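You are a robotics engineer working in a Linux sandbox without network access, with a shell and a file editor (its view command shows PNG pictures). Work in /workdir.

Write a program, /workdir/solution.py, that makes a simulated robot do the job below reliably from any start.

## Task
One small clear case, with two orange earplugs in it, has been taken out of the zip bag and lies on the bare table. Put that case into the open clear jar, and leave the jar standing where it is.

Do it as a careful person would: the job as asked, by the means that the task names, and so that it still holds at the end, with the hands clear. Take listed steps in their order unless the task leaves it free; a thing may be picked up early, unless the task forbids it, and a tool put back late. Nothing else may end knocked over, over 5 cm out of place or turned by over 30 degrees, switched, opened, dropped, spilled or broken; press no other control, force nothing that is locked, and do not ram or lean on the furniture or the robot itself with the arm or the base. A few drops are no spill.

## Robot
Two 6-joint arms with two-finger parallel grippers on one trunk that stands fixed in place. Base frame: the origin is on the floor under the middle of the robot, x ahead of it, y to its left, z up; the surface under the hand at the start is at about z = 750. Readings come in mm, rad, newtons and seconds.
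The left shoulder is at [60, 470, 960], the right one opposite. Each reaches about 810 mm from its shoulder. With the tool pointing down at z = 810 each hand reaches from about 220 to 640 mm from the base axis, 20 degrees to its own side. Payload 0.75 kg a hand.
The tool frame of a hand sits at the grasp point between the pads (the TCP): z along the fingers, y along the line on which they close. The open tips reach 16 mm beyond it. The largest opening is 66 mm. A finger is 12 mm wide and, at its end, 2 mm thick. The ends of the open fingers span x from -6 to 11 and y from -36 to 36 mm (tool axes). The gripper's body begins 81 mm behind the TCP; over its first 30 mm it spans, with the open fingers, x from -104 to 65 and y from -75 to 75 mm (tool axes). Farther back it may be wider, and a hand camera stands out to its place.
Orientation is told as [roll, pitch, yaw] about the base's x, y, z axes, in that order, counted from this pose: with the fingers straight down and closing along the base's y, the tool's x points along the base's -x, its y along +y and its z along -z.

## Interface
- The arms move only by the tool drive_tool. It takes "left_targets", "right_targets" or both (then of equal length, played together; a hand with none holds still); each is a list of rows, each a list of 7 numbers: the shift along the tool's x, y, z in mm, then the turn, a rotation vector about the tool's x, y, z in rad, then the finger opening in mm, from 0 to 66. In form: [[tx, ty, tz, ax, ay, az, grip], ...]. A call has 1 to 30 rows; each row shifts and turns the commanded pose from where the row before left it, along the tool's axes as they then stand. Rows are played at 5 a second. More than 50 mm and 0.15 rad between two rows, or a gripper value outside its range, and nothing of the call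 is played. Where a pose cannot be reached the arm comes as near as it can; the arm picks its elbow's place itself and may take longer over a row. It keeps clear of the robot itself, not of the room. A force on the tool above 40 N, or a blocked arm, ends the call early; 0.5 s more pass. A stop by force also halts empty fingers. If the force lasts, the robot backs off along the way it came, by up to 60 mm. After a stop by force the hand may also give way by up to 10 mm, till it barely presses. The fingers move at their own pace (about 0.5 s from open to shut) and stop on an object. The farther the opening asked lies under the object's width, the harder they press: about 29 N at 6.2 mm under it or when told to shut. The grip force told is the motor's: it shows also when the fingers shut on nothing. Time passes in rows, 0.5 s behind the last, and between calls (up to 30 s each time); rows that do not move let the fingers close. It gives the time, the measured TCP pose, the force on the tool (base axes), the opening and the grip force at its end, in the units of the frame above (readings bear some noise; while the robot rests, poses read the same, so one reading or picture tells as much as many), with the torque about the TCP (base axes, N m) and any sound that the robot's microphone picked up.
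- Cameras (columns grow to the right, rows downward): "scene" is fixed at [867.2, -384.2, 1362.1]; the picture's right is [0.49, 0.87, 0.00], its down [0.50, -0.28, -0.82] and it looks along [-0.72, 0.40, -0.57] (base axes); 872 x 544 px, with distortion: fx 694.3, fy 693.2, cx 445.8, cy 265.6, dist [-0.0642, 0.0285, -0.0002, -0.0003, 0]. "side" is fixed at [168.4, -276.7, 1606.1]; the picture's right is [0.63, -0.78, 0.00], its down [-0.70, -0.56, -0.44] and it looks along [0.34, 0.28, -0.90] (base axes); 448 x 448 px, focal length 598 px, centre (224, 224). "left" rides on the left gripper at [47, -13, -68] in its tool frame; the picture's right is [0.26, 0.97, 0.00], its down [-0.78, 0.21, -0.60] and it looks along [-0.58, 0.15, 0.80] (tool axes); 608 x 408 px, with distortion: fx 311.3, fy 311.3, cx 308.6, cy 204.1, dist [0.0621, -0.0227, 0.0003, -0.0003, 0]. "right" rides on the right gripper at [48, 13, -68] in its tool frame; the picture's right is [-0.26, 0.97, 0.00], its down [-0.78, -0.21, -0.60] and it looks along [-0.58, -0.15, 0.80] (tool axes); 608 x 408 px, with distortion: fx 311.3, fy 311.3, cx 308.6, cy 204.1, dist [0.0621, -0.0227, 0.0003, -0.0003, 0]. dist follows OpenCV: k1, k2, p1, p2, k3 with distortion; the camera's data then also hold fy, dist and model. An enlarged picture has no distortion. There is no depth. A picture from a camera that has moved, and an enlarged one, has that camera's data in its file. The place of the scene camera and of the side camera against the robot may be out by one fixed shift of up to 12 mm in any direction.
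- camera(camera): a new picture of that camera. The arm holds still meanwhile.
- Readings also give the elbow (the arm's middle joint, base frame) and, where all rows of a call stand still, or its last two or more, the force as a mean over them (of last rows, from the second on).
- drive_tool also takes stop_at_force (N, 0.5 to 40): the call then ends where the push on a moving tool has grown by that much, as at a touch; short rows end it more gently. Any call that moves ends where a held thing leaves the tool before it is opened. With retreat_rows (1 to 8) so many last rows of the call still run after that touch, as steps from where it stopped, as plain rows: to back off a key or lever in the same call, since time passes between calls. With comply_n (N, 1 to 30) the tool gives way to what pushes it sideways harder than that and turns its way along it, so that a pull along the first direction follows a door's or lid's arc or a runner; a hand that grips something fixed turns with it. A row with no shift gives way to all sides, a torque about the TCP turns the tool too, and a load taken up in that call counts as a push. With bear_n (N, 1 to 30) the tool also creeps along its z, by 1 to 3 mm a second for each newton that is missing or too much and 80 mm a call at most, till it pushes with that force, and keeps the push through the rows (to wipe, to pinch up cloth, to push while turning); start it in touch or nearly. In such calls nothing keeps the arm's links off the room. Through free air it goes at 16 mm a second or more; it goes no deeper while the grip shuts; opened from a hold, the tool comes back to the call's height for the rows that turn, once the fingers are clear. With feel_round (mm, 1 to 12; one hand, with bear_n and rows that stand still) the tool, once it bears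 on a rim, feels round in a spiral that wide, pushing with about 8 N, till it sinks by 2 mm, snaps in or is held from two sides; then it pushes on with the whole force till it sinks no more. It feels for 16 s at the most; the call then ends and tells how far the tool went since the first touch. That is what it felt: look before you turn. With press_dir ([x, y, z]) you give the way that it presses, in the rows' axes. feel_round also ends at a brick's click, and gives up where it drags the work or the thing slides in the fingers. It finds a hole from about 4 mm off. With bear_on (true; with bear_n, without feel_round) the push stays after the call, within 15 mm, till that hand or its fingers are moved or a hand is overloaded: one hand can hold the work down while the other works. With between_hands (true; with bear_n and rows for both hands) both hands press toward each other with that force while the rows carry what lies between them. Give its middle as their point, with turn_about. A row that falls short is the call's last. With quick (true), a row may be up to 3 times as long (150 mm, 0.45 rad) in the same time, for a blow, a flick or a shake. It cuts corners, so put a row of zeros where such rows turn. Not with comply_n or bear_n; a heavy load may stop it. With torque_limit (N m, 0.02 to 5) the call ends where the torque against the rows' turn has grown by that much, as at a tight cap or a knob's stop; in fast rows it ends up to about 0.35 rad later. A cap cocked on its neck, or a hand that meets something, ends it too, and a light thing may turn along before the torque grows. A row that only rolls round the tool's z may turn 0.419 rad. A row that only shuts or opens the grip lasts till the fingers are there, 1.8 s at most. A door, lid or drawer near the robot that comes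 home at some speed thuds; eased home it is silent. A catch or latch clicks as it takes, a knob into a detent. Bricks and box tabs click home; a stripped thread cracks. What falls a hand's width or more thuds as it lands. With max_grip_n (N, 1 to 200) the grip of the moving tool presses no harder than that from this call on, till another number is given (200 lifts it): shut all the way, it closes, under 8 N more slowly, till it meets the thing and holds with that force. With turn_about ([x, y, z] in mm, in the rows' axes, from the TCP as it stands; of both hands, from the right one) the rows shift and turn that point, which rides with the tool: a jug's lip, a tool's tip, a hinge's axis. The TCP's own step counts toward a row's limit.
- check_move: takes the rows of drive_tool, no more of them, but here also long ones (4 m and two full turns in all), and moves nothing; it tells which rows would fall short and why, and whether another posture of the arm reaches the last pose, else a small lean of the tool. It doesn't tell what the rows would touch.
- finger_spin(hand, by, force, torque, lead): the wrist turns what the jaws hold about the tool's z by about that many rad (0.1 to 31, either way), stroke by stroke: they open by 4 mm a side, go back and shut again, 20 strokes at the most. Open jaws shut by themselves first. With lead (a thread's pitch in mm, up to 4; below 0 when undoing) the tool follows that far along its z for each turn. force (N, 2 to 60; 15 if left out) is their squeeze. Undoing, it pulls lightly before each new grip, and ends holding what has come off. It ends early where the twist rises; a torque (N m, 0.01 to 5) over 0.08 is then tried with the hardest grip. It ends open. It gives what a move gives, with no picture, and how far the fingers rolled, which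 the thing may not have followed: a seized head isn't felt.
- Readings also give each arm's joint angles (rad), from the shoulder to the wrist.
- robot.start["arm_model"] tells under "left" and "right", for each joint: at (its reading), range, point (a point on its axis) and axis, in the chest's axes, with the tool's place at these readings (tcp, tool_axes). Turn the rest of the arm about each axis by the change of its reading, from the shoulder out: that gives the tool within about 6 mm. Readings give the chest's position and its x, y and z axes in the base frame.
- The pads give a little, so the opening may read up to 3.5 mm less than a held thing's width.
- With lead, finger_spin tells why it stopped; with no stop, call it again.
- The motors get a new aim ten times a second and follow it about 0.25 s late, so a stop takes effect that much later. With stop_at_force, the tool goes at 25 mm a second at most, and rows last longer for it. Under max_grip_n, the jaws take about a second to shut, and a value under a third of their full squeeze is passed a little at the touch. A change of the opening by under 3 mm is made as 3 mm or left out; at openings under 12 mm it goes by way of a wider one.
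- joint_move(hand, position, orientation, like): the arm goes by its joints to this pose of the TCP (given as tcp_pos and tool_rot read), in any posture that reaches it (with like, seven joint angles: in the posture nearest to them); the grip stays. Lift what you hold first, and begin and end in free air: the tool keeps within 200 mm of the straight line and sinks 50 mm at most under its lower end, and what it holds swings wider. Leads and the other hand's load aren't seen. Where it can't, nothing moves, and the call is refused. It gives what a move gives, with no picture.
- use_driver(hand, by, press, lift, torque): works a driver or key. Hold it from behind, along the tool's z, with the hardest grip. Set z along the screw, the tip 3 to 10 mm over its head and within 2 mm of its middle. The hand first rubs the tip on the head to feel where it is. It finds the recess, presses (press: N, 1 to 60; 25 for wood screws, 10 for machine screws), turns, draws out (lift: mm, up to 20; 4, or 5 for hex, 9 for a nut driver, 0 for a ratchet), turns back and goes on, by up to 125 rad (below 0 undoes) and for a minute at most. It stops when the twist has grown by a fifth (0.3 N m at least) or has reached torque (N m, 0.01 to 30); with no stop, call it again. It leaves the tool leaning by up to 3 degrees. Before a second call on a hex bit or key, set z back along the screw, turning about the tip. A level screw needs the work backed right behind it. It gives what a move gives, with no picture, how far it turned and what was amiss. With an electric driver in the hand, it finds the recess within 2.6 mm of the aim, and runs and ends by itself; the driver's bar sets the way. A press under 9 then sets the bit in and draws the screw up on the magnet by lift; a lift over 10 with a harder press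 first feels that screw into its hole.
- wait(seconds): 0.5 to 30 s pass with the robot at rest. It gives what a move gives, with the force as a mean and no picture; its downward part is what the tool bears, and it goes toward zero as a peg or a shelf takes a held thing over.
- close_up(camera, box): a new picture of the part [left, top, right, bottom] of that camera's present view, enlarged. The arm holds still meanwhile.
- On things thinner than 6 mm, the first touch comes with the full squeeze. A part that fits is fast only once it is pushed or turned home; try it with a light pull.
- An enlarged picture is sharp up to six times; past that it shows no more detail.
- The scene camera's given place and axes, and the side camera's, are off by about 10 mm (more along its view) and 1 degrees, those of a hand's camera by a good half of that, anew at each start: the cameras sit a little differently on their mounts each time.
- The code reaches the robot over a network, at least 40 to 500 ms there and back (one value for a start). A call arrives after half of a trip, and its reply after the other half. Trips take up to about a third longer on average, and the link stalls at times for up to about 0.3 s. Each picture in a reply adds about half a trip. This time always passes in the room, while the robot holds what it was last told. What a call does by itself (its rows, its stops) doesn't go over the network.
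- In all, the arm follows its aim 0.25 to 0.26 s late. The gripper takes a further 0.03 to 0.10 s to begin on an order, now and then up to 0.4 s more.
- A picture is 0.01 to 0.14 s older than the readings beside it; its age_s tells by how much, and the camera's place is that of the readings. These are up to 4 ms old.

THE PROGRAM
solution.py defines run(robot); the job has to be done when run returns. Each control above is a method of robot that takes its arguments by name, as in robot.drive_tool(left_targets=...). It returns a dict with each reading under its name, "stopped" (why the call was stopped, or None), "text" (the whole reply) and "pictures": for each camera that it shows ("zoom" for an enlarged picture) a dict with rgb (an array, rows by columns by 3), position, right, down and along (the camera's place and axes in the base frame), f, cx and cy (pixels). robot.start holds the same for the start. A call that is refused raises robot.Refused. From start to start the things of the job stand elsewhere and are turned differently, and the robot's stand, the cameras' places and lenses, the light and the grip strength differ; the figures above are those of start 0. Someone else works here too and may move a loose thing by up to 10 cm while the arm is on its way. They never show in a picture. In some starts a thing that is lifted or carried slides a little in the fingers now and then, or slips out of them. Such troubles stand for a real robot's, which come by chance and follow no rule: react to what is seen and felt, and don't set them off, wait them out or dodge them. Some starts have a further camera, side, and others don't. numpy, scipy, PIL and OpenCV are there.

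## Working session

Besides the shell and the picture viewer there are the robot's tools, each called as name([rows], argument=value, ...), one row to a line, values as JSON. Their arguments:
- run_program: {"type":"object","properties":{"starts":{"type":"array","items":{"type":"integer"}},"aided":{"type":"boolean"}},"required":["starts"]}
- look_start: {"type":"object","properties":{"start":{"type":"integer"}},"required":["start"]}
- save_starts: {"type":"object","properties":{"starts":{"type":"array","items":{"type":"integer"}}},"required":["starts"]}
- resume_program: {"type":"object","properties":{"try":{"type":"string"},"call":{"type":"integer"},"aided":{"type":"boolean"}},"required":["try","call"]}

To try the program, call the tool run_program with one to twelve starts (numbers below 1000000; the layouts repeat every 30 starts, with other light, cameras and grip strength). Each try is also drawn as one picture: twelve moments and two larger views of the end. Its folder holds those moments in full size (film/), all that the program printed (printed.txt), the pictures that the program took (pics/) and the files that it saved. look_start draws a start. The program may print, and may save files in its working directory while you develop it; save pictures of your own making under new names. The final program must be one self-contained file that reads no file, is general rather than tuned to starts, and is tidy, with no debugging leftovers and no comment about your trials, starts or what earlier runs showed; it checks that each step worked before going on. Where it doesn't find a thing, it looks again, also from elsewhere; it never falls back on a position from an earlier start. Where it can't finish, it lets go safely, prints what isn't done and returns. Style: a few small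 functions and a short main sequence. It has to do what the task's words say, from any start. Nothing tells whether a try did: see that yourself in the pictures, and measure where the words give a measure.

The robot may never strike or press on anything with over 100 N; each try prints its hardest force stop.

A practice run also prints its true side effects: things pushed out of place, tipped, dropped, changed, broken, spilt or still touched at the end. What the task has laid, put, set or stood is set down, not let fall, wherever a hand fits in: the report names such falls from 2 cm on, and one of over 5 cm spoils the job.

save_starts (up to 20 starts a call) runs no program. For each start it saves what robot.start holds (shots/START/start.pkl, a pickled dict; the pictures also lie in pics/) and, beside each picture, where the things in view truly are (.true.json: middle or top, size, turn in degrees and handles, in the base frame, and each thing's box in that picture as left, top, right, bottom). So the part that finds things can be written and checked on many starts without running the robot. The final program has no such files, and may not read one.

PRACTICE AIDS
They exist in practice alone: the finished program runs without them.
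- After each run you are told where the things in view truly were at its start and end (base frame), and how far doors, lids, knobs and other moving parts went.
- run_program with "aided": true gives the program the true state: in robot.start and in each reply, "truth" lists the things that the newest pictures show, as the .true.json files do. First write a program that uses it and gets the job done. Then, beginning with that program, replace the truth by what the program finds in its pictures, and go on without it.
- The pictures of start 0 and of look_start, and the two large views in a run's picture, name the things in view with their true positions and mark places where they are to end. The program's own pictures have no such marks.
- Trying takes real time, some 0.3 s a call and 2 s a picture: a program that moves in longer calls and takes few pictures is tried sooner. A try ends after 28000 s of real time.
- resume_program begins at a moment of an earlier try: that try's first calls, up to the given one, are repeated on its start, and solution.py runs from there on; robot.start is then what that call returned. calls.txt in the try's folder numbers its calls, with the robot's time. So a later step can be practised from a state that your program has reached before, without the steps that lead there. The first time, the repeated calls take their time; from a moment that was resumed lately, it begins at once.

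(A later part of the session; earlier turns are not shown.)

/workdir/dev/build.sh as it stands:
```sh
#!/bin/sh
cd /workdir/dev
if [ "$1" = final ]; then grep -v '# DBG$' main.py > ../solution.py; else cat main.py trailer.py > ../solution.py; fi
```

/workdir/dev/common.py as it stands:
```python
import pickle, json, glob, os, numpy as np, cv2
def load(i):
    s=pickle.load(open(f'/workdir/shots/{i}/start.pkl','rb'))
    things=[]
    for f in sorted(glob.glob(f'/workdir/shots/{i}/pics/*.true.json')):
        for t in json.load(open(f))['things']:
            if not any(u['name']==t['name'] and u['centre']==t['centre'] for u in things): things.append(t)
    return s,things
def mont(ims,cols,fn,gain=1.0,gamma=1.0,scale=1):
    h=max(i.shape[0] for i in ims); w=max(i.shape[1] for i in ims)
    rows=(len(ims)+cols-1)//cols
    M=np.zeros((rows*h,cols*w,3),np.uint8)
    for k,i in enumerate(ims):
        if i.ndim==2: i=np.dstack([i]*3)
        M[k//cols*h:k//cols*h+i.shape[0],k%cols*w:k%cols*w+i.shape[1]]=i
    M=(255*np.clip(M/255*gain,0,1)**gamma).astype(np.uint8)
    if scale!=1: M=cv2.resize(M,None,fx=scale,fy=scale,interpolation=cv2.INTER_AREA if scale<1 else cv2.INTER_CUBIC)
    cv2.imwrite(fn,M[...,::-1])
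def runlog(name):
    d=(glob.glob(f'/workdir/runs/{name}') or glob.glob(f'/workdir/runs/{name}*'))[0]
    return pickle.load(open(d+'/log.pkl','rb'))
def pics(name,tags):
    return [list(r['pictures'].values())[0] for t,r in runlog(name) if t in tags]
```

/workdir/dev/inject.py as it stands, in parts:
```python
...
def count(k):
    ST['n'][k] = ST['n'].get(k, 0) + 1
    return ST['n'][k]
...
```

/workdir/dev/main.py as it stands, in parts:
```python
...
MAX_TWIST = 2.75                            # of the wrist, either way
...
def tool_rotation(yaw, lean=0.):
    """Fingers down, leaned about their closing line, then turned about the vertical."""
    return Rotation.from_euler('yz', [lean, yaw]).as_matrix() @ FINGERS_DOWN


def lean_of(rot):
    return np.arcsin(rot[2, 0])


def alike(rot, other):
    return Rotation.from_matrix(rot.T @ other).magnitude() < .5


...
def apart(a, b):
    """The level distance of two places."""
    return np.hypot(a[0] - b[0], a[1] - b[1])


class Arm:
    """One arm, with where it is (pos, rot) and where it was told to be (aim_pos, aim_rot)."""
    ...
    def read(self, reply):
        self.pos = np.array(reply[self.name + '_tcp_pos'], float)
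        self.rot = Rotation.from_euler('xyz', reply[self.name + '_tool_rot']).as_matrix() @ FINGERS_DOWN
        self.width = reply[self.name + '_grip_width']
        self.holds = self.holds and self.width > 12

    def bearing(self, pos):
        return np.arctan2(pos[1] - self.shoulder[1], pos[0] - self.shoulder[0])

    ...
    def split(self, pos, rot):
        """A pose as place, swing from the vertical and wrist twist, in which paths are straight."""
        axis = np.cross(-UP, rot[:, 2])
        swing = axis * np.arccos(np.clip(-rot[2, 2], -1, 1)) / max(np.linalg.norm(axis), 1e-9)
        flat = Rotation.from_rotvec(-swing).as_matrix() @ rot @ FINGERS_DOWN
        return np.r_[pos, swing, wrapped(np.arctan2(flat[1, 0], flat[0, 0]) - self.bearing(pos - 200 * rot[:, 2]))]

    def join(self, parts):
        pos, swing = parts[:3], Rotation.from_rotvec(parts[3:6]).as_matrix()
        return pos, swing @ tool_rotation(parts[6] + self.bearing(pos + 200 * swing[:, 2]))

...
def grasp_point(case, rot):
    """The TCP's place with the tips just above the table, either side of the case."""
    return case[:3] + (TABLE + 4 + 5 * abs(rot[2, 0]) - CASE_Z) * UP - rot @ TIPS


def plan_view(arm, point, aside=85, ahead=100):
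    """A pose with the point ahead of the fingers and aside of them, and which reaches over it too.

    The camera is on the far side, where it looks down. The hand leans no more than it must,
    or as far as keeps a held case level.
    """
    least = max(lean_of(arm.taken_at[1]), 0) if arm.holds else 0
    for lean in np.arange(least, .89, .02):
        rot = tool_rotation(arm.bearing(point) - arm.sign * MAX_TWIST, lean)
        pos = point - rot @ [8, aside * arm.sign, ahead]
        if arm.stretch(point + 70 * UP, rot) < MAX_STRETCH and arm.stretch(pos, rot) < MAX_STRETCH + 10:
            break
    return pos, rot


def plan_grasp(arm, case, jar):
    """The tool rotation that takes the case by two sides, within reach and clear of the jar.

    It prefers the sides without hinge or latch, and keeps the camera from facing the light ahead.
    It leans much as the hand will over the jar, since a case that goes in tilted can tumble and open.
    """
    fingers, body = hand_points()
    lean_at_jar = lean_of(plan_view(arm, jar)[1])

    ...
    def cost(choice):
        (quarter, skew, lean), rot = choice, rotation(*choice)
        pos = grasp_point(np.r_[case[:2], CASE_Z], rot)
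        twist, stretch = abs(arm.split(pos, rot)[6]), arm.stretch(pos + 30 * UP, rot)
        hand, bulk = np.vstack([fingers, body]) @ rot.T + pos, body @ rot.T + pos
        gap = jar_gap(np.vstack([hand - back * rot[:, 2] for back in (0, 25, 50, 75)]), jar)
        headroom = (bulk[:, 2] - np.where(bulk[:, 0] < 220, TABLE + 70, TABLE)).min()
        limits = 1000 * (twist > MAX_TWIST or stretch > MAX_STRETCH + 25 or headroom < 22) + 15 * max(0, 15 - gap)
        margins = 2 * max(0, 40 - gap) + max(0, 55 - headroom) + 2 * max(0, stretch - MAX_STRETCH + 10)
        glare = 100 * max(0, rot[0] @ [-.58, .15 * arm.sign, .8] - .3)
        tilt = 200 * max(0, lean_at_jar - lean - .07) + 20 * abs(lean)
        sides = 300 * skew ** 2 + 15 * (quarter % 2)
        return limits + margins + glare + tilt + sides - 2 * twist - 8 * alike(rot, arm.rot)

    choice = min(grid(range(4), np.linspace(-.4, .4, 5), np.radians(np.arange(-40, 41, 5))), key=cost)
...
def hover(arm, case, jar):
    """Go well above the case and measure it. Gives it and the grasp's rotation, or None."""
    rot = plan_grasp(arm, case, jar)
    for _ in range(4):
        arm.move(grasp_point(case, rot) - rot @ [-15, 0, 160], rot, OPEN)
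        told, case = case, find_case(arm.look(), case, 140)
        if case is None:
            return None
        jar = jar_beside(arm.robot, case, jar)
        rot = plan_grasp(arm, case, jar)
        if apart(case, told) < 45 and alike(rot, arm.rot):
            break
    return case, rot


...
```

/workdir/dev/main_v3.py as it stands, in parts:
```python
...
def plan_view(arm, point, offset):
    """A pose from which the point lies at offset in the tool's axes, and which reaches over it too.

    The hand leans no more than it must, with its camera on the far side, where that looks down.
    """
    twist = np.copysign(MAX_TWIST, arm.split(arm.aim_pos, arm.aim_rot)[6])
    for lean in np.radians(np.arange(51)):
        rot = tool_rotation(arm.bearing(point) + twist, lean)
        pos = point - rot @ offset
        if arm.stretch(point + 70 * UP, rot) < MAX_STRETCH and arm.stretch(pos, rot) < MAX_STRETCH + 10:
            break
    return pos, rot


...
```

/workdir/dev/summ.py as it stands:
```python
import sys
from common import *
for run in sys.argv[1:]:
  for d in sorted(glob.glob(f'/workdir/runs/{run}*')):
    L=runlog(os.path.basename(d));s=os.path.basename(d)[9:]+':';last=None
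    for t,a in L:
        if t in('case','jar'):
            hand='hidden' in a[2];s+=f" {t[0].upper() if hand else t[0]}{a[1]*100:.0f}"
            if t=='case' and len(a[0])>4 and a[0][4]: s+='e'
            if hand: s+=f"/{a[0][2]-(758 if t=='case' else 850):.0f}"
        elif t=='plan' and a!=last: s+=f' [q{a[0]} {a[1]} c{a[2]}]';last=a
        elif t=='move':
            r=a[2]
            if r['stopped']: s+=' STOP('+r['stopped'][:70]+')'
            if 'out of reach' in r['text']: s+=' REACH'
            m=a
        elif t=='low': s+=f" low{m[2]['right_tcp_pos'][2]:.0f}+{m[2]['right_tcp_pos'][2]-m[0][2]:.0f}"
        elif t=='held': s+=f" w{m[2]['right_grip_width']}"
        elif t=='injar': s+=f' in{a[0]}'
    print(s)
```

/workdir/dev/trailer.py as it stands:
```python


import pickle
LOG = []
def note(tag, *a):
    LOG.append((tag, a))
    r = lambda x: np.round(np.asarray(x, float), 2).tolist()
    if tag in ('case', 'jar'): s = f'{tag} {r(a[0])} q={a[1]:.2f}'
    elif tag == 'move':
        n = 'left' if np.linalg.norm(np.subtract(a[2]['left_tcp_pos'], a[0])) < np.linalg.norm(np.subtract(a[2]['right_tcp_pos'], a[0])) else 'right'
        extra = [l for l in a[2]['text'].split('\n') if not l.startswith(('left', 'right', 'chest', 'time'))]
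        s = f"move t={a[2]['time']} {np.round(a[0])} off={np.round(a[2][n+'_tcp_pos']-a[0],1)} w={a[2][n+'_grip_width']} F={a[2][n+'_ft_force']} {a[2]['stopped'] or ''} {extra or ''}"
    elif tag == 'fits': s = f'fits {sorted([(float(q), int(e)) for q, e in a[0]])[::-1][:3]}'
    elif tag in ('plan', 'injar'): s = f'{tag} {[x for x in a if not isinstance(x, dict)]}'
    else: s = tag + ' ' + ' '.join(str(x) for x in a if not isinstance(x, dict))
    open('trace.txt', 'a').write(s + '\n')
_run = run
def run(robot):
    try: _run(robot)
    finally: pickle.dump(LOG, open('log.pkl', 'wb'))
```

run_program(starts=[7009,7019,7024,7035,7044,7049,7069,7086])

```text
start 7009: the program ran to its end; ended at 88 s after 43 calls; force stops 0; side effects: none; picture: runs/022_start7009/film.png
truly, at the start (base frame, mm): earplug case middle [530.0, -188.0, 755.0], turned -14.0 degrees; knobbed jar middle [605.0, -48.0, 800.0], turned -160.0 degrees; case lid middle [530.0, -188.0, 765.0], turned to -0.0 degrees (shut 0.0, open 170.0); earplug middle [523.0, -187.0, 757.0], turned -101.0 degrees; earplug middle [537.0, -189.0, 757.0], turned 79.0 degrees; jar lid middle [450.0, 110.0, 772.0], turned 180.0 degrees; earplug middle [689.0, -52.0, 775.0], turned -80.0 degrees; case lid middle [696.0, -50.0, 784.0], turned to -0.0 degrees (shut 0.0, open 170.0)
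truly, at the end (base frame, mm): earplug case middle [606.0, -42.0, 757.0], turned -72.0 degrees; knobbed jar middle [605.0, -48.0, 800.0], turned -160.0 degrees; sorting tray middle [580.0, 380.0, 761.0], turned -88.0 degrees; jar lid middle [450.0, 110.0, 772.0], turned 180.0 degrees; spare case middle [605.0, 335.0, 759.0], turned -87.0 degrees
truly, parts that move: case lid turns from 0 (shut) to 170 (open) degrees: -0 at the start, -0 to -0 on the way, -0 at the end; case lid turns from 0 (shut) to 170 (open) degrees: -0 at the start, -0 to -0 on the way, -0 at the end; case lid turns from 0 (shut) to 170 (open) degrees: -0 at the start, -0 to -0 on the way, -0 at the end; case lid turns from 0 (shut) to 170 (open) degrees: -0 at the start, -0 to -0 on the way, -0 at the end; case lid turns from 0 (shut) to 170 (open) degrees: -0 at the start, -0 to -0 on the way, -0 at the end; case lid turns from 0 (shut) to 170 (open) degrees: -0 at the start, -0 to -0 on the way, -0 at the end; case lid turns from 0 (shut) to 170 (open) degrees: -0 at the start, -0 to -0 on the way, -0 at the end; case lid turns from 0 (shut) to 170 (open) degrees: -0 at the start, -0 to -0 on the way, -0 at the end
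The case is in the jar.

start 7019: the program ran to its end; ended at 87 s after 43 calls; force stops 0; side effects: none; picture: runs/022_start7019/film.png
truly, at the start (base frame, mm): earplug case middle [537.0, -151.0, 755.0], turned 124.0 degrees; knobbed jar middle [605.0, -48.0, 800.0], turned -160.0 degrees; jar lid middle [450.0, 110.0, 772.0], turned 180.0 degrees; case lid middle [537.0, -151.0, 765.0], turned to -0.0 degrees (shut 0.0, open 170.0); earplug middle [532.0, -146.0, 757.0], turned -143.0 degrees; earplug middle [541.0, -156.0, 757.0], turned 37.0 degrees
truly, at the end (base frame, mm): earplug case middle [614.0, -46.0, 757.0], turned 17.0 degrees; knobbed jar middle [605.0, -48.0, 800.0], turned -160.0 degrees; case lid middle [553.0, 342.0, 769.0], turned to -0.0 degrees (shut 0.0, open 170.0); case lid middle [554.0, 422.0, 769.0], turned to -0.0 degrees (shut 0.0, open 170.0); spare case middle [553.0, 342.0, 759.0], turned -96.0 degrees; spare case middle [554.0, 422.0, 759.0], turned -83.0 degrees; sorting tray middle [580.0, 380.0, 761.0], turned -88.0 degrees; case lid middle [605.0, 335.0, 769.0], turned to -0.0 degrees (shut 0.0, open 170.0); case lid middle [607.0, 418.0, 769.0], turned to -0.0 degrees (shut 0.0, open 170.0); jar lid middle [450.0, 110.0, 772.0], turned 180.0 degrees; spare case middle [605.0, 335.0, 759.0], turned -87.0 degrees; spare case middle [607.0, 418.0, 759.0], turned -92.0 degrees
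truly, parts that move: case lid turns from 0 (shut) to 170 (open) degrees: -0 at the start, -0 to -0 on the way, -0 at the end; case lid turns from 0 (shut) to 170 (open) degrees: -0 at the start, -0 to -0 on the way, -0 at the end; case lid turns from 0 (shut) to 170 (open) degrees: -0 at the start, -0 to -0 on the way, -0 at the end; case lid turns from 0 (shut) to 170 (open) degrees: -0 at the start, -0 to -0 on the way, -0 at the end; case lid turns from 0 (shut) to 170 (open) degrees: -0 at the start, -0 to -0 on the way, -0 at the end; case lid turns from 0 (shut) to 170 (open) degrees: -0 at the start, -0 to -0 on the way, -0 at the end; case lid turns from 0 (shut) to 170 (open) degrees: -0 at the start, -0 to -0 on the way, -0 at the end; case lid turns from 0 (shut) to 170 (open) degrees: -0 at the start, -0 to -0 on the way, -0 at the end
The case is in the jar.

start 7024: the program ran to its end; ended at 99 s after 51 calls; force stops 0; side effects: none; picture: runs/022_start7024/film.png
truly, at the start (base frame, mm): earplug case middle [450.0, -207.0, 755.0], turned 147.0 degrees; knobbed jar middle [555.0, -48.0, 800.0], turned -160.0 degrees; case lid middle [450.0, -207.0, 765.0], turned to -0.0 degrees (shut 0.0, open 170.0); earplug middle [456.0, -210.0, 757.0], turned 60.0 degrees; earplug middle [444.0, -204.0, 757.0], turned -120.0 degrees; jar lid middle [400.0, 110.0, 772.0], turned 180.0 degrees
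truly, at the end (base frame, mm): earplug case middle [557.0, -40.0, 757.0], turned 114.0 degrees; knobbed jar middle [555.0, -48.0, 800.0], turned -160.0 degrees; case lid middle [503.0, 342.0, 769.0], turned to -0.0 degrees (shut 0.0, open 170.0); spare case middle [503.0, 342.0, 759.0], turned -96.0 degrees; sorting tray middle [530.0, 380.0, 761.0], turned -88.0 degrees; case lid middle [555.0, 335.0, 769.0], turned to -0.0 degrees (shut 0.0, open 170.0); spare case middle [555.0, 335.0, 759.0], turned -87.0 degrees; jar lid middle [400.0, 110.0, 772.0], turned 180.0 degrees
truly, parts that move: case lid turns from 0 (shut) to 170 (open) degrees: -0 at the start, -0 to -0 on the way, -0 at the end; case lid turns from 0 (shut) to 170 (open) degrees: -0 at the start, -0 to -0 on the way, -0 at the end; case lid turns from 0 (shut) to 170 (open) degrees: -0 at the start, -0 to -0 on the way, -0 at the end; case lid turns from 0 (shut) to 170 (open) degrees: -0 at the start, -0 to -0 on the way, -0 at the end; case lid turns from 0 (shut) to 170 (open) degrees: -0 at the start, -0 to -0 on the way, -0 at the end; case lid turns from 0 (shut) to 170 (open) degrees: -0 at the start, -0 to -0 on the way, -0 at the end; case lid turns from 0 (shut) to 170 (open) degrees: -0 at the start, -0 to -0 on the way, -0 at the end; case lid turns from 0 (shut) to 170 (open) degrees: -0 at the start, -0 to -0 on the way, -0 at the end
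The case is in the jar.

start 7035: the program ran to its end; ended at 98 s after 44 calls; force stops 0; side effects: none; picture: runs/022_start7035/film.png
truly, at the start (base frame, mm): earplug case middle [428.0, -104.0, 755.0], turned 17.0 degrees; knobbed jar middle [555.0, -48.0, 800.0], turned -160.0 degrees; jar lid middle [400.0, 110.0, 772.0], turned 180.0 degrees; case lid middle [428.0, -104.0, 765.0], turned to -0.0 degrees (shut 0.0, open 170.0); earplug middle [422.0, -107.0, 757.0], turned -69.0 degrees; earplug middle [434.0, -101.0, 757.0], turned 110.0 degrees
truly, at the end (base frame, mm): earplug case middle [559.0, -40.0, 757.0], turned -69.0 degrees; knobbed jar middle [555.0, -48.0, 800.0], turned -160.0 degrees; case lid middle [503.0, 342.0, 769.0], turned to -0.0 degrees (shut 0.0, open 170.0); case lid middle [504.0, 422.0, 769.0], turned to -0.0 degrees (shut 0.0, open 170.0); spare case middle [503.0, 342.0, 759.0], turned -96.0 degrees; spare case middle [504.0, 422.0, 759.0], turned -83.0 degrees; sorting tray middle [530.0, 380.0, 761.0], turned -88.0 degrees; case lid middle [555.0, 335.0, 769.0], turned to -0.0 degrees (shut 0.0, open 170.0); case lid middle [557.0, 418.0, 769.0], turned to -0.0 degrees (shut 0.0, open 170.0); spare case middle [555.0, 335.0, 759.0], turned -87.0 degrees; spare case middle [557.0, 418.0, 759.0], turned -92.0 degrees; jar lid middle [400.0, 110.0, 772.0], turned 180.0 degrees
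truly, parts that move: case lid turns from 0 (shut) to 170 (open) degrees: -0 at the start, -0 to -0 on the way, -0 at the end; case lid turns from 0 (shut) to 170 (open) degrees: -0 at the start, -0 to -0 on the way, -0 at the end; case lid turns from 0 (shut) to 170 (open) degrees: -0 at the start, -0 to -0 on the way, -0 at the end; case lid turns from 0 (shut) to 170 (open) degrees: -0 at the start, -0 to -0 on the way, -0 at the end; case lid turns from 0 (shut) to 170 (open) degrees: -0 at the start, -0 to -0 on the way, -0 at the end; case lid turns from 0 (shut) to 170 (open) degrees: -0 at the start, -0 to -0 on the way, -0 at the end; case lid turns from 0 (shut) to 170 (open) degrees: -0 at the start, -0 to -0 on the way, -0 at the end; case lid turns from 0 (shut) to 170 (open) degrees: -0 at the start, -0 to -0 on the way, -0 at the end
The case is in the jar.

start 7044: the program ran to its end; ended at 83 s after 44 calls; force stops 0; side effects: none; picture: runs/022_start7044/film.png
truly, at the start (base frame, mm): earplug case middle [402.0, -36.0, 755.0], turned -149.0 degrees; knobbed jar middle [505.0, -48.0, 800.0], turned -160.0 degrees; jar lid middle [350.0, 110.0, 772.0], turned 180.0 degrees; case lid middle [402.0, -36.0, 765.0], turned to -0.0 degrees (shut 0.0, open 170.0); earplug middle [407.0, -32.0, 757.0], turned 124.0 degrees; earplug middle [397.0, -40.0, 757.0], turned -56.0 degrees; case lid middle [594.0, -13.0, 784.0], turned to -0.0 degrees (shut 0.0, open 170.0); earplug middle [593.0, -6.0, 775.0], turned -177.0 degrees; case lid middle [453.0, 342.0, 769.0], turned to -0.0 degrees (shut 0.0, open 170.0); earplug middle [595.0, -19.0, 775.0], turned 3.0 degrees; earplug case middle [594.0, -13.0, 773.0], turned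 -90.0 degrees; case lid middle [594.0, -9.0, 766.0], turned to -0.0 degrees (shut 0.0, open 170.0); earplug middle [586.0, -11.0, 758.0], turned -81.0 degrees; case lid middle [596.0, -50.0, 784.0], turned to -0.0 degrees (shut 0.0, open 170.0); spare case middle [453.0, 342.0, 759.0], turned -96.0 degrees; earplug middle [589.0, -52.0, 775.0], turned -79.0 degrees
truly, at the end (base frame, mm): earplug case middle [506.0, -45.0, 757.0], turned -160.0 degrees; knobbed jar middle [505.0, -48.0, 800.0], turned -160.0 degrees; case lid middle [453.0, 342.0, 769.0], turned to -0.0 degrees (shut 0.0, open 170.0); case lid middle [454.0, 422.0, 769.0], turned to -0.0 degrees (shut 0.0, open 170.0); spare case middle [453.0, 342.0, 759.0], turned -96.0 degrees; spare case middle [454.0, 422.0, 759.0], turned -83.0 degrees; sorting tray middle [480.0, 380.0, 761.0], turned -88.0 degrees; case lid middle [505.0, 335.0, 769.0], turned to -0.0 degrees (shut 0.0, open 170.0); spare case middle [505.0, 335.0, 759.0], turned -87.0 degrees; jar lid middle [350.0, 110.0, 772.0], turned 180.0 degrees
truly, parts that move: case lid turns from 0 (shut) to 170 (open) degrees: -0 at the start, -0 to -0 on the way, -0 at the end; case lid turns from 0 (shut) to 170 (open) degrees: -0 at the start, -0 to -0 on the way, -0 at the end; case lid turns from 0 (shut) to 170 (open) degrees: -0 at the start, -0 to -0 on the way, -0 at the end; case lid turns from 0 (shut) to 170 (open) degrees: -0 at the start, -0 to -0 on the way, -0 at the end; case lid turns from 0 (shut) to 170 (open) degrees: -0 at the start, -0 to -0 on the way, -0 at the end; case lid turns from 0 (shut) to 170 (open) degrees: -0 at the start, -0 to -0 on the way, -0 at the end; case lid turns from 0 (shut) to 170 (open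) degrees: -0 at the start, -0 to -0 on the way, -0 at the end; case lid turns from 0 (shut) to 170 (open) degrees: -0 at the start, -0 to -0 on the way, -0 at the end
The case is in the jar.

start 7049: the program ran to its end; ended at 82 s after 44 calls; force stops 0; side effects: none; picture: runs/022_start7049/film.png
truly, at the start (base frame, mm): earplug case middle [537.0, -151.0, 755.0], turned 124.0 degrees; knobbed jar middle [605.0, -48.0, 800.0], turned -160.0 degrees; jar lid middle [450.0, 110.0, 772.0], turned 180.0 degrees; case lid middle [537.0, -151.0, 765.0], turned to -0.0 degrees (shut 0.0, open 170.0); earplug middle [532.0, -146.0, 757.0], turned -143.0 degrees; earplug middle [541.0, -156.0, 757.0], turned 37.0 degrees
truly, at the end (base frame, mm): earplug case middle [612.0, -42.0, 757.0], turned 14.0 degrees; knobbed jar middle [605.0, -48.0, 800.0], turned -160.0 degrees; sorting tray middle [580.0, 380.0, 761.0], turned -88.0 degrees; case lid middle [605.0, 335.0, 769.0], turned to -0.0 degrees (shut 0.0, open 170.0); jar lid middle [450.0, 110.0, 772.0], turned 180.0 degrees; spare case middle [605.0, 335.0, 759.0], turned -87.0 degrees
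truly, parts that move: case lid turns from 0 (shut) to 170 (open) degrees: -0 at the start, -0 to -0 on the way, -0 at the end; case lid turns from 0 (shut) to 170 (open) degrees: -0 at the start, -0 to -0 on the way, -0 at the end; case lid turns from 0 (shut) to 170 (open) degrees: -0 at the start, -0 to -0 on the way, -0 at the end; case lid turns from 0 (shut) to 170 (open) degrees: -0 at the start, -0 to -0 on the way, -0 at the end; case lid turns from 0 (shut) to 170 (open) degrees: -0 at the start, -0 to -0 on the way, -0 at the end; case lid turns from 0 (shut) to 170 (open) degrees: -0 at the start, -0 to -0 on the way, -0 at the end; case lid turns from 0 (shut) to 170 (open) degrees: -0 at the start, -0 to -0 on the way, -0 at the end; case lid turns from 0 (shut) to 170 (open) degrees: -0 at the start, -0 to -0 on the way, -0 at the end
The case is in the jar.

start 7069: the program ran to its end; ended at 100 s after 45 calls; force stops 0; side effects: none; picture: runs/022_start7069/film.png
truly, at the start (base frame, mm): earplug case middle [530.0, -188.0, 755.0], turned -14.0 degrees; knobbed jar middle [605.0, -48.0, 800.0], turned -160.0 degrees; jar lid middle [450.0, 110.0, 772.0], turned 180.0 degrees; case lid middle [530.0, -188.0, 765.0], turned to -0.0 degrees (shut 0.0, open 170.0); earplug middle [523.0, -187.0, 757.0], turned -101.0 degrees; earplug middle [537.0, -189.0, 757.0], turned 79.0 degrees; case lid middle [694.0, -13.0, 784.0], turned to -0.0 degrees (shut 0.0, open 170.0); earplug middle [693.0, -6.0, 775.0], turned -177.0 degrees; earplug middle [695.0, -20.0, 775.0], turned 3.0 degrees; earplug case middle [694.0, -13.0, 773.0], turned -90.0 degrees; earplug middle [689.0, -52.0, 775.0], turned -80.0 degrees; case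 lid middle [696.0, -50.0, 784.0], turned to -0.0 degrees (shut 0.0, open 170.0); earplug middle [686.0, -11.0, 758.0], turned -81.0 degrees; case lid middle [694.0, -9.0, 766.0], turned to -0.0 degrees (shut 0.0, open 170.0); case lid middle [553.0, 342.0, 769.0], turned to -0.0 degrees (shut 0.0, open 170.0); earplug case middle [696.0, -50.0, 773.0], turned -172.0 degrees
truly, at the end (base frame, mm): earplug case middle [612.0, -42.0, 757.0], turned -72.0 degrees; knobbed jar middle [605.0, -48.0, 800.0], turned -160.0 degrees; case lid middle [553.0, 342.0, 769.0], turned to -0.0 degrees (shut 0.0, open 170.0); case lid middle [554.0, 422.0, 769.0], turned to -0.0 degrees (shut 0.0, open 170.0); spare case middle [553.0, 342.0, 759.0], turned -96.0 degrees; spare case middle [554.0, 422.0, 759.0], turned -83.0 degrees; sorting tray middle [580.0, 380.0, 761.0], turned -88.0 degrees; case lid middle [605.0, 335.0, 769.0], turned to -0.0 degrees (shut 0.0, open 170.0); case lid middle [607.0, 418.0, 769.0], turned to -0.0 degrees (shut 0.0, open 170.0); jar lid middle [450.0, 110.0, 772.0], turned 180.0 degrees; spare case middle [605.0, 335.0, 759.0], turned -87.0 degrees; spare case middle [607.0, 418.0, 759.0], turned -92.0 degrees
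truly, parts that move: case lid turns from 0 (shut) to 170 (open) degrees: -0 at the start, -0 to -0 on the way, -0 at the end; case lid turns from 0 (shut) to 170 (open) degrees: -0 at the start, -0 to -0 on the way, -0 at the end; case lid turns from 0 (shut) to 170 (open) degrees: -0 at the start, -0 to -0 on the way, -0 at the end; case lid turns from 0 (shut) to 170 (open) degrees: -0 at the start, -0 to -0 on the way, -0 at the end; case lid turns from 0 (shut) to 170 (open) degrees: -0 at the start, -0 to -0 on the way, -0 at the end; case lid turns from 0 (shut) to 170 (open) degrees: -0 at the start, -0 to -0 on the way, -0 at the end; case lid turns from 0 (shut) to 170 (open) degrees: -0 at the start, -0 to -0 on the way, -0 at the end; case lid turns from 0 (shut) to 170 (open) degrees: -0 at the start, -0 to -0 on the way, -0 at the end
The case is in the jar.

start 7086: the program ran to its end; ended at 84 s after 45 calls; force stops 0; side effects: none; picture: runs/022_start7086/film.png
truly, at the start (base frame, mm): earplug case middle [385.0, -249.0, 755.0], turned 34.0 degrees; knobbed jar middle [505.0, -48.0, 800.0], turned -160.0 degrees; jar lid middle [350.0, 110.0, 772.0], turned 180.0 degrees; case lid middle [385.0, -249.0, 765.0], turned to -0.0 degrees (shut 0.0, open 170.0); earplug middle [380.0, -254.0, 757.0], turned -53.0 degrees; earplug middle [390.0, -245.0, 757.0], turned 127.0 degrees; case lid middle [594.0, -13.0, 784.0], turned to -0.0 degrees (shut 0.0, open 170.0); earplug middle [593.0, -6.0, 775.0], turned -177.0 degrees; earplug middle [595.0, -20.0, 775.0], turned 3.0 degrees; case lid middle [596.0, -50.0, 784.0], turned to -0.0 degrees (shut 0.0, open 170.0); earplug case middle [594.0, -13.0, 773.0], turned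 -90.0 degrees; earplug middle [589.0, -52.0, 775.0], turned -80.0 degrees; case lid middle [594.0, -9.0, 766.0], turned to -0.0 degrees (shut 0.0, open 170.0); earplug middle [586.0, -11.0, 758.0], turned -81.0 degrees; earplug case middle [596.0, -50.0, 773.0], turned -172.0 degrees; earplug middle [602.0, -49.0, 775.0], turned 101.0 degrees
truly, at the end (base frame, mm): earplug case middle [507.0, -46.0, 757.0], turned -70.0 degrees; knobbed jar middle [505.0, -48.0, 800.0], turned -160.0 degrees; case lid middle [453.0, 342.0, 769.0], turned to -0.0 degrees (shut 0.0, open 170.0); case lid middle [454.0, 422.0, 769.0], turned to -0.0 degrees (shut 0.0, open 170.0); spare case middle [453.0, 342.0, 759.0], turned -96.0 degrees; spare case middle [454.0, 422.0, 759.0], turned -83.0 degrees; sorting tray middle [480.0, 380.0, 761.0], turned -88.0 degrees; case lid middle [507.0, 418.0, 769.0], turned to -0.0 degrees (shut 0.0, open 170.0); case lid middle [505.0, 335.0, 769.0], turned to -0.0 degrees (shut 0.0, open 170.0); spare case middle [507.0, 418.0, 759.0], turned -92.0 degrees; spare case middle [505.0, 335.0, 759.0], turned -87.0 degrees; jar lid middle [350.0, 110.0, 772.0], turned 180.0 degrees
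truly, parts that move: case lid turns from 0 (shut) to 170 (open) degrees: -0 at the start, -0 to -0 on the way, -0 at the end; case lid turns from 0 (shut) to 170 (open) degrees: -0 at the start, -0 to -0 on the way, -0 at the end; case lid turns from 0 (shut) to 170 (open) degrees: -0 at the start, -0 to -0 on the way, -0 at the end; case lid turns from 0 (shut) to 170 (open) degrees: -0 at the start, -0 to -0 on the way, -0 at the end; case lid turns from 0 (shut) to 170 (open) degrees: -0 at the start, -0 to -0 on the way, -0 at the end; case lid turns from 0 (shut) to 170 (open) degrees: -0 at the start, -0 to -0 on the way, -0 at the end; case lid turns from 0 (shut) to 170 (open) degrees: -0 at the start, -0 to -0 on the way, -0 at the end; case lid turns from 0 (shut) to 170 (open) degrees: -0 at the start, -0 to -0 on the way, -0 at the end
The case is in the jar.
```

```bash
cd /workdir/dev && python summ.py 022 | cut -c1-420; python tilt.py 022
```

```text
7009: j63 c87 [q2s0.0 30 c59] C87/5 j63 c87 [q2s0.0 30 c51] C90/4 C91/3 low774+3 w34.3 J43/-7 J34/-10 J45/-6 J41/-12 J69/-8 in31
7019: j52 c87 [q3s-0.2 30 c87] C78/6 j52 c87 C83/4 C87/2 low772+4 w36.2 J52/-1 J31/-1 J46/-4 J46/-3 J60/-2 in33
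7024: j65 c87 [q2s0.0 25 c25] C79/9 j66 c86 [q2s0.2 25 c29] C83/7 C87/6 low776+3 w34.4 J60/-1 J44/-3 J33/-9 J36/-7 J45/-6 J71/-7 in25
7035: j47 c81 [q2s0.0 30 c31] C80/6 j47 c81 [q2s0.0 25 c18] C83/5 C88/4 low774+2 w34.3 J53/-8 J39/-11 J36/-8 J46/-7 J64/-8 in30
7044: j59 c80 [q1s0.0 25 c42] C80/7 j58 c70 [q1s0.0 25 c34] C83/4 C88/3 low774+4 w36.2 J64/-2 J54/-5 J50/1 J54/-0 J76/-0 in32
7049: j62 c88 [q3s-0.2 30 c91] C81/6 j62 c87 [q3s-0.2 30 c87] C83/5 C87/4 low771+0 w36.2 J57/-1 J36/-4 J43/-2 J45/-2 J66/-3 in34
7069: j60 c81 [q2s0.0 30 c59] C80/6 j60 c81 [q2s0.0 30 c51] C84/5 C88/4 low774+1 w34.3 J48/-9 J37/-9 J41/-12 J42/-10 J58/-10 in26
7086: j41 j55 c80 [q2s0.0 15 c4] C80/4 j42 j55 c74 [q2s0.0 20 c-4] C86/1 C89/1 low770+6 w34.6 J66/-4 J54/-3 J45/0 J55/0 J76/0 in33
```

View /workdir/dev/m.png

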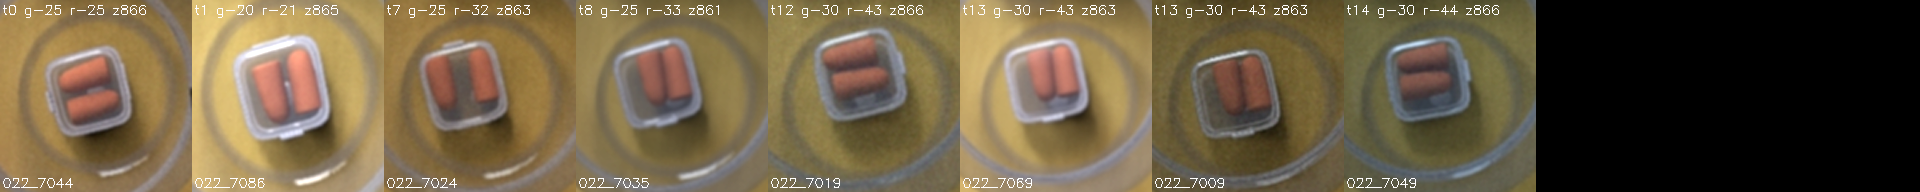

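```bash
cd /workdir/dev && cat > p5.py <<'E'
from common import *
import main as M, types
M.note=lambda *a: N.append(a)
out=[]
for i in range(30):
    s,th=load(i); c=min((t for t in th if t['name']=='earplug case'),key=lambda t:t['centre'][0]); j=[t for t in th if t['name']=='knobbed jar'][0]['centre']
    arm=M.Arm(types.SimpleNamespace(start=s),'right'); N=[]
    arm.aim_pos=arm.pos=np.array([300,-380,1080.]); arm.aim_rot=arm.rot=M.tool_rotation(0)
    case=np.r_[c['centre'][:2],758,np.radians(c['yaw']+90),0]; jar=np.r_[j[:2],850.]
    for _ in range(2):
        rot=M.plan_grasp(arm,case,jar); pos=M.grasp_point(case,rot)
        arm.aim_pos=arm.pos=pos+150*M.UP; arm.aim_rot=arm.rot=rot
    arm.holds=True; arm.taken_at=pos,rot
    p,r=M.plan_view(arm,jar)
    t=[np.degrees(np.arccos(np.clip((arm.join(x)[1]@rot.T)[2,2],-1,1))) for x in np.linspace(arm.split(arm.pos,rot),arm.split(p,r),30)]
    out.append('%d:%s/%d tw%.1f way%.0f end%.0f'%(i,N[-1][1],N[-1][2],arm.split(pos,rot)[6],max(t),t[-1]))
print('; '.join(out))
E
python p5.py; python - <<'E'
s=open('/workdir/dev/main.py').read()
def rep(a,b,n=1):
    global s
    assert s.count(a)==n,(a,s.count(a))
    s=s.replace(a,b)
rep('''    least = max(lean_of(arm.taken_at[1]), 0) if arm.holds else 0
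''','''    twist = np.copysign(MAX_TWIST, arm.split(arm.aim_pos, arm.aim_rot)[6])
    least = max(lean_of(arm.taken_at[1]), 0) if arm.holds else 0
''')
rep("arm.bearing(point) - arm.sign * MAX_TWIST","arm.bearing(point) + twist")
open('/workdir/dev/main.py','w').write(s)
E
echo; python p5.py
```

```text
0:0s0.0/15 tw-2.3 way30 end5; 1:0s0.0/15 tw-1.6 way27 end5; 2:2s0.0/15 tw1.6 way3 end3; 3:2s0.0/5 tw-2.3 way12 end5; 4:0s0.0/25 tw-2.6 way51 end6; 5:3s0.0/20 tw-1.6 way34 end0; 6:2s0.0/15 tw-1.4 way26 end5; 7:2s0.0/15 tw-0.8 way21 end5; 8:0s0.0/5 tw-2.2 way11 end5; 9:3s0.0/25 tw2.5 way0 end0; 10:2s0.0/20 tw2.7 way0 end0; 11:0s0.0/15 tw2.5 way3 end3; 12:2s0.2/20 tw1.6 way2 end0; 13:2s0.0/10 tw-1.9 way17 end0; 14:2s0.0/15 tw-2.6 way30 end5; 15:2s0.0/30 tw-1.9 way51 end0; 16:1s0.0/20 tw1.5 way2 end0; 17:0s0.0/20 tw1.8 way2 end0; 18:2s0.0/15 tw1.9 way5 end5; 19:2s0.0/30 tw-2.2 way62 end14; 20:0s0.0/15 tw1.8 way5 end5; 21:2s0.0/15 tw-2.7 way31 end5; 22:2s0.0/5 tw2.1 way5 end5; 23:2s0.0/20 tw-0.7 way25 end0; 24:3s0.0/30 tw2.7 way0 end0; 25:2s0.0/5 tw-1.4 way9 end5; 26:2s0.0/20 tw-2.5 way38 end0; 27:2s0.0/0 tw-1.8 way0 end0; 28:0s0.0/20 tw-0.6 way24 end1; 29:1s-0.2/30 tw-1.6 way55 end14

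0:0s0.0/15 tw-2.3 way5 end5; 1:0s0.0/15 tw-1.6 way5 end5; 2:2s0.0/15 tw1.6 way3 end3; 3:2s0.0/10 tw-2.3 way3 end3; 4:0s0.0/25 tw-2.6 way6 end6; 5:3s0.0/20 tw-1.6 way2 end0; 6:2s0.0/15 tw-1.4 way5 end5; 7:2s0.0/15 tw-0.8 way5 end5; 8:0s0.0/10 tw-2.2 way3 end3; 9:3s0.0/25 tw2.5 way0 end0; 10:2s0.0/20 tw2.7 way0 end0; 11:0s0.0/15 tw2.5 way3 end3; 12:2s0.2/20 tw1.6 way2 end0; 13:2s0.0/10 tw-1.9 way3 end3; 14:2s0.0/15 tw-2.6 way5 end5; 15:2s0.0/30 tw-1.9 way2 end0; 16:1s0.0/20 tw1.5 way2 end0; 17:0s0.0/20 tw1.8 way2 end0; 18:2s0.0/15 tw1.9 way5 end5; 19:2s0.0/30 tw-2.2 way14 end14; 20:0s0.0/15 tw1.8 way5 end5; 21:2s0.0/15 tw-2.7 way5 end5; 22:2s0.0/5 tw2.1 way5 end5; 23:2s0.0/20 tw-0.7 way8 end0; 24:3s0.0/30 tw2.7 way0 end0; 25:2s0.0/10 tw-1.4 way3 end3; 26:2s0.0/20 tw-2.5 way0 end0; 27:2s0.0/5 tw-1.7 way1 end1; 28:0s0.0/20 tw-0.6 way8 end1; 29:1s-0.2/30 tw-1.6 way14 end14
```

```bash
cd /workdir/dev && python - <<'E'
s=open('main.py').read()
def rep(a,b,n=1):
    global s
    assert s.count(a)==n,(a,s.count(a))
    s=s.replace(a,b)
rep("def plan_grasp(arm, case, jar):","def plan_grasp(arm, case, jar, tried=None):")
rep('''        return limits + margins + glare + tilt + sides - 2 * twist - 8 * alike(rot, arm.rot)
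''','''        change = 8 * (tried is not None and not alike(rot, tried))
        return limits + margins + glare + tilt + sides + change - 2 * twist
''')
rep('''        rot = plan_grasp(arm, case, jar)
        if apart(case, told) < 45 and alike(rot, arm.rot):
''','''        rot = plan_grasp(arm, case, jar, arm.rot)
        if apart(case, told) < 45 and alike(rot, arm.rot):
''')
open('main.py','w').write(s)
E
python p5.py; ./build.sh final; awk 'length>120{print FILENAME": "FNR" "length}' ../solution.py; wc -l ../solution.py; sed -n '1,40p;142,225p' ../solution.py
```

```text
0:0s0.0/15 tw-2.3 way5 end5; 1:0s0.0/15 tw-1.6 way5 end5; 2:2s0.0/15 tw1.6 way3 end3; 3:2s0.0/10 tw-2.3 way3 end3; 4:0s0.0/25 tw-2.6 way6 end6; 5:3s0.0/20 tw-1.6 way2 end0; 6:2s0.0/15 tw-1.4 way5 end5; 7:0s0.0/15 tw2.1 way5 end5; 8:0s0.0/10 tw-2.2 way3 end3; 9:3s0.0/25 tw2.5 way0 end0; 10:2s0.0/20 tw2.7 way0 end0; 11:0s0.0/15 tw2.5 way3 end3; 12:2s0.2/20 tw1.6 way2 end0; 13:2s0.0/10 tw-1.9 way3 end3; 14:2s0.0/15 tw-2.6 way5 end5; 15:2s0.0/30 tw-1.9 way2 end0; 16:1s0.0/20 tw1.5 way2 end0; 17:0s0.0/20 tw1.8 way2 end0; 18:2s0.0/15 tw1.9 way5 end5; 19:2s0.0/30 tw-2.2 way14 end14; 20:0s0.0/15 tw1.8 way5 end5; 21:2s0.0/15 tw-2.7 way5 end5; 22:2s0.0/5 tw2.1 way5 end5; 23:0s0.0/15 tw2.3 way5 end5; 24:3s0.0/30 tw2.7 way0 end0; 25:2s0.0/10 tw-1.4 way3 end3; 26:2s0.0/20 tw-2.5 way0 end0; 27:2s0.0/5 tw-1.7 way1 end1; 28:2s0.0/20 tw2.3 way1 end1; 29:1s-0.2/30 tw-1.6 way14 end14
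666 ../solution.py
"""Put the loose earplug case into the open jar.

The fixed cameras give rough places. The hand camera, set against the fingers that it sees,
guides the last of each approach. Lengths are in mm, angles in rad.
"""
from contextlib import suppress
from itertools import chain, product

import cv2
import numpy as np
from scipy.ndimage import map_coordinates, maximum_filter
from scipy.spatial.transform import Rotation

TABLE = 750.
CASE_Z, RIM_Z = TABLE + 8, TABLE + 100      # heights of the case's middle and of the jar's rim
UP = np.array([0., 0., 1.])
FINGERS_DOWN = np.diag([-1., 1., -1.])
TIPS = np.array([0., 0., 16.])              # middle of the fingertips in the tool's axes
MAX_TWIST = 2.75                            # of the wrist, either way
MAX_STRETCH = 575.                          # shoulder to wrist; a straighter arm moves jerkily
MAX_LAG = 10.                               # the arm stays farther above its aim only when it bears
SAG = 36.                                   # it ends up to this far too low unless it arrives going down
OPEN, GRIP_N = 58., 20.

# The jar's shape as rings of (radius, height from its rim).
JAR_WALL = ((40, -98), (44, -87), (48, -70), (49.8, -50), (49.5, -37), (45, -24), (36, 0))
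JAR_MOUTH, JAR_NECK, JAR_FOOT = ((34.7, -6), (34.7, -15)), (36.8, -14.5), (36.5, -99)
CIRCLE = np.exp(2j * np.pi * np.arange(48) / 48)
SQUARE = np.c_[CIRCLE.real, CIRCLE.imag] / np.c_[abs(CIRCLE.real) ** 5 + abs(CIRCLE.imag) ** 5] ** .2

# Weights on log(R, G, B): clear plastic is greyer than the wood, the plugs are redder.
GREY, RED, NOT_FINGER = (-.5, -.5, 1), (1, -1, 0), (1, 0, -.6)


# ---------------------------------------------------------------- pictures

def grid(*axes):
    return np.stack(np.meshgrid(*axes, indexing='ij'), -1).reshape(-1, len(axes))



    def scorer(blur):
        image = tint(view, NOT_FINGER, blur)

        def score(shifts):
            uv = project(view, (np.array(lines) - shifts[:, None, None]) @ rot.T + pos)
            return vote(-drop(image, uv, normals(uv), 1.5 * blur), .3).mean(-1)
        return score

    axes = np.array([view['right'], view['down'], 2 * view['along']]) @ rot
    return best_fit(scorer(4), scorer(1.5), grid(*[np.linspace(-15, 15, 21)] * 3) @ axes, axes, 1)


def shadow_of(view, solids):
    """The pixels that these convex solids cover."""
    mask = np.zeros(view['rgb'].shape[:2], np.uint8)
    for corners in solids:
        uv = project(view, np.linspace(corners[None], corners[:, None], 6).reshape(-1, 3))
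        cv2.fillConvexPoly(mask, cv2.convexHull(np.clip(uv, -3000, 3000).astype(np.int32)), 1)
    return cv2.dilate(mask, np.ones((7, 7))) > 0


# ---------------------------------------------------------------- finding the case and the jar

def case_ring(half_x, half_y, z):
    return np.insert(SQUARE * [half_x, half_y], 2, z, axis=1)


def case_shape(on_edge):
    """The wall's rings, the seams and the plugs' places, from CASE_Z under the middle of the case."""
    if on_edge:
        return ([case_ring(14, 8, -8), case_ring(17.5, 9, -3), case_ring(17.5, 9, 22), case_ring(14, 8, 27)],
                [case_ring(17, 17, 0)[:, [0, 2, 1]] + 9.5 * UP], grid([-9, -4.5, 0, 4.5, 9], [-3, 3], [0, 6, 12]))
    return ([case_ring(16, 16, -8), case_ring(17.8, 17.8, 2), case_ring(15.8, 15.8, 10)],
            [case_ring(17, 17, 3), case_ring(15.2, 15.2, 9.2)], grid(np.linspace(-7, 7, 5), [-5.6, 5.6], [0]))


def placed(points, poses):
    """The case's own points at each of these poses of x, y, z and yaw."""
    return points @ Rotation.from_rotvec(-poses[:, 3:4] * UP).as_matrix() + poses[:, None, :3]


def case_scorer(view, scale, on_edge):
    """Scores how much it looks like a clear box on the table with two orange plugs in it."""
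    grey, red = tint(view, GREY, .3 * scale), tint(view, RED, .7 * scale)
    (wall, seams, inside), gap = case_shape(on_edge), max(1.2, .7 * scale)

    def score(poses):
        def pixels(points):
            return project(view, placed(points, poses))

        uv, out = outline([pixels(ring) for ring in wall])
        edge = drop(grey, uv, out, gap)
        seam = np.mean([vote(ridge(grey, pixels(ring), 2 * gap), .15) for ring in seams], 0)
        shape = .3 * vote(edge, .08) + .3 * vote(edge, .4) + .4 * seam
        plugs, between = pixels(inside), pixels(inside * [1, 0, 1])
        redder = sample(red, plugs) - seen_mean(sample(red, uv + 4 * gap * out))
        less_grey = seen_mean(sample(grey, uv - gap * out)) - sample(grey, plugs)
        orange = vote(-np.sort(-np.minimum(redder, less_grey))[:, :10], .2)
        pair = vote(sample(red, plugs) - sample(red, between), .2)
        return shape.clip(0) ** .75 * orange.clip(0) ** .25 + .1 * pair - ((poses[:, 2] - CASE_Z - 3) / 50) ** 2
    return score


def red_spots(view, near, radius):
    """The few reddest case-sized spots on the table within radius of near."""
    steps = np.arange(-radius, radius + 1, 4.)
    spots = near + grid(steps, steps, [0])
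    red = tint(view, RED, 2 * pixels_per_mm(view, near))
    top = np.nan_to_num(sample(red, project(view, spots)), nan=np.nanmedian(red)).reshape(len(steps), -1)
    blob = cv2.GaussianBlur(top, (0, 0), 2) - cv2.GaussianBlur(top, (0, 0), 6)
    peaks = np.flatnonzero((blob == maximum_filter(blob, 7)) & (blob > .02))
    return spots[peaks[np.argsort(-blob.flat[peaks])][:6]]


def find_case(view, near, radius):
    """The case's x, y, z, yaw and whether it stands on its edge, within radius of near, or None.

    Only the hand camera is near enough to tell a case on its edge from other things.
    """
    fits, shifts = [], np.arange(-8, 9, 2.)
    for spot, on_edge in product([near[:3], *red_spots(view, near[:3], radius)], {False, 'hidden' in view}):
        scale, axes = pixels_per_mm(view, spot), np.eye(4)
        axes[2, :3] = sight_line(view, spot)
```

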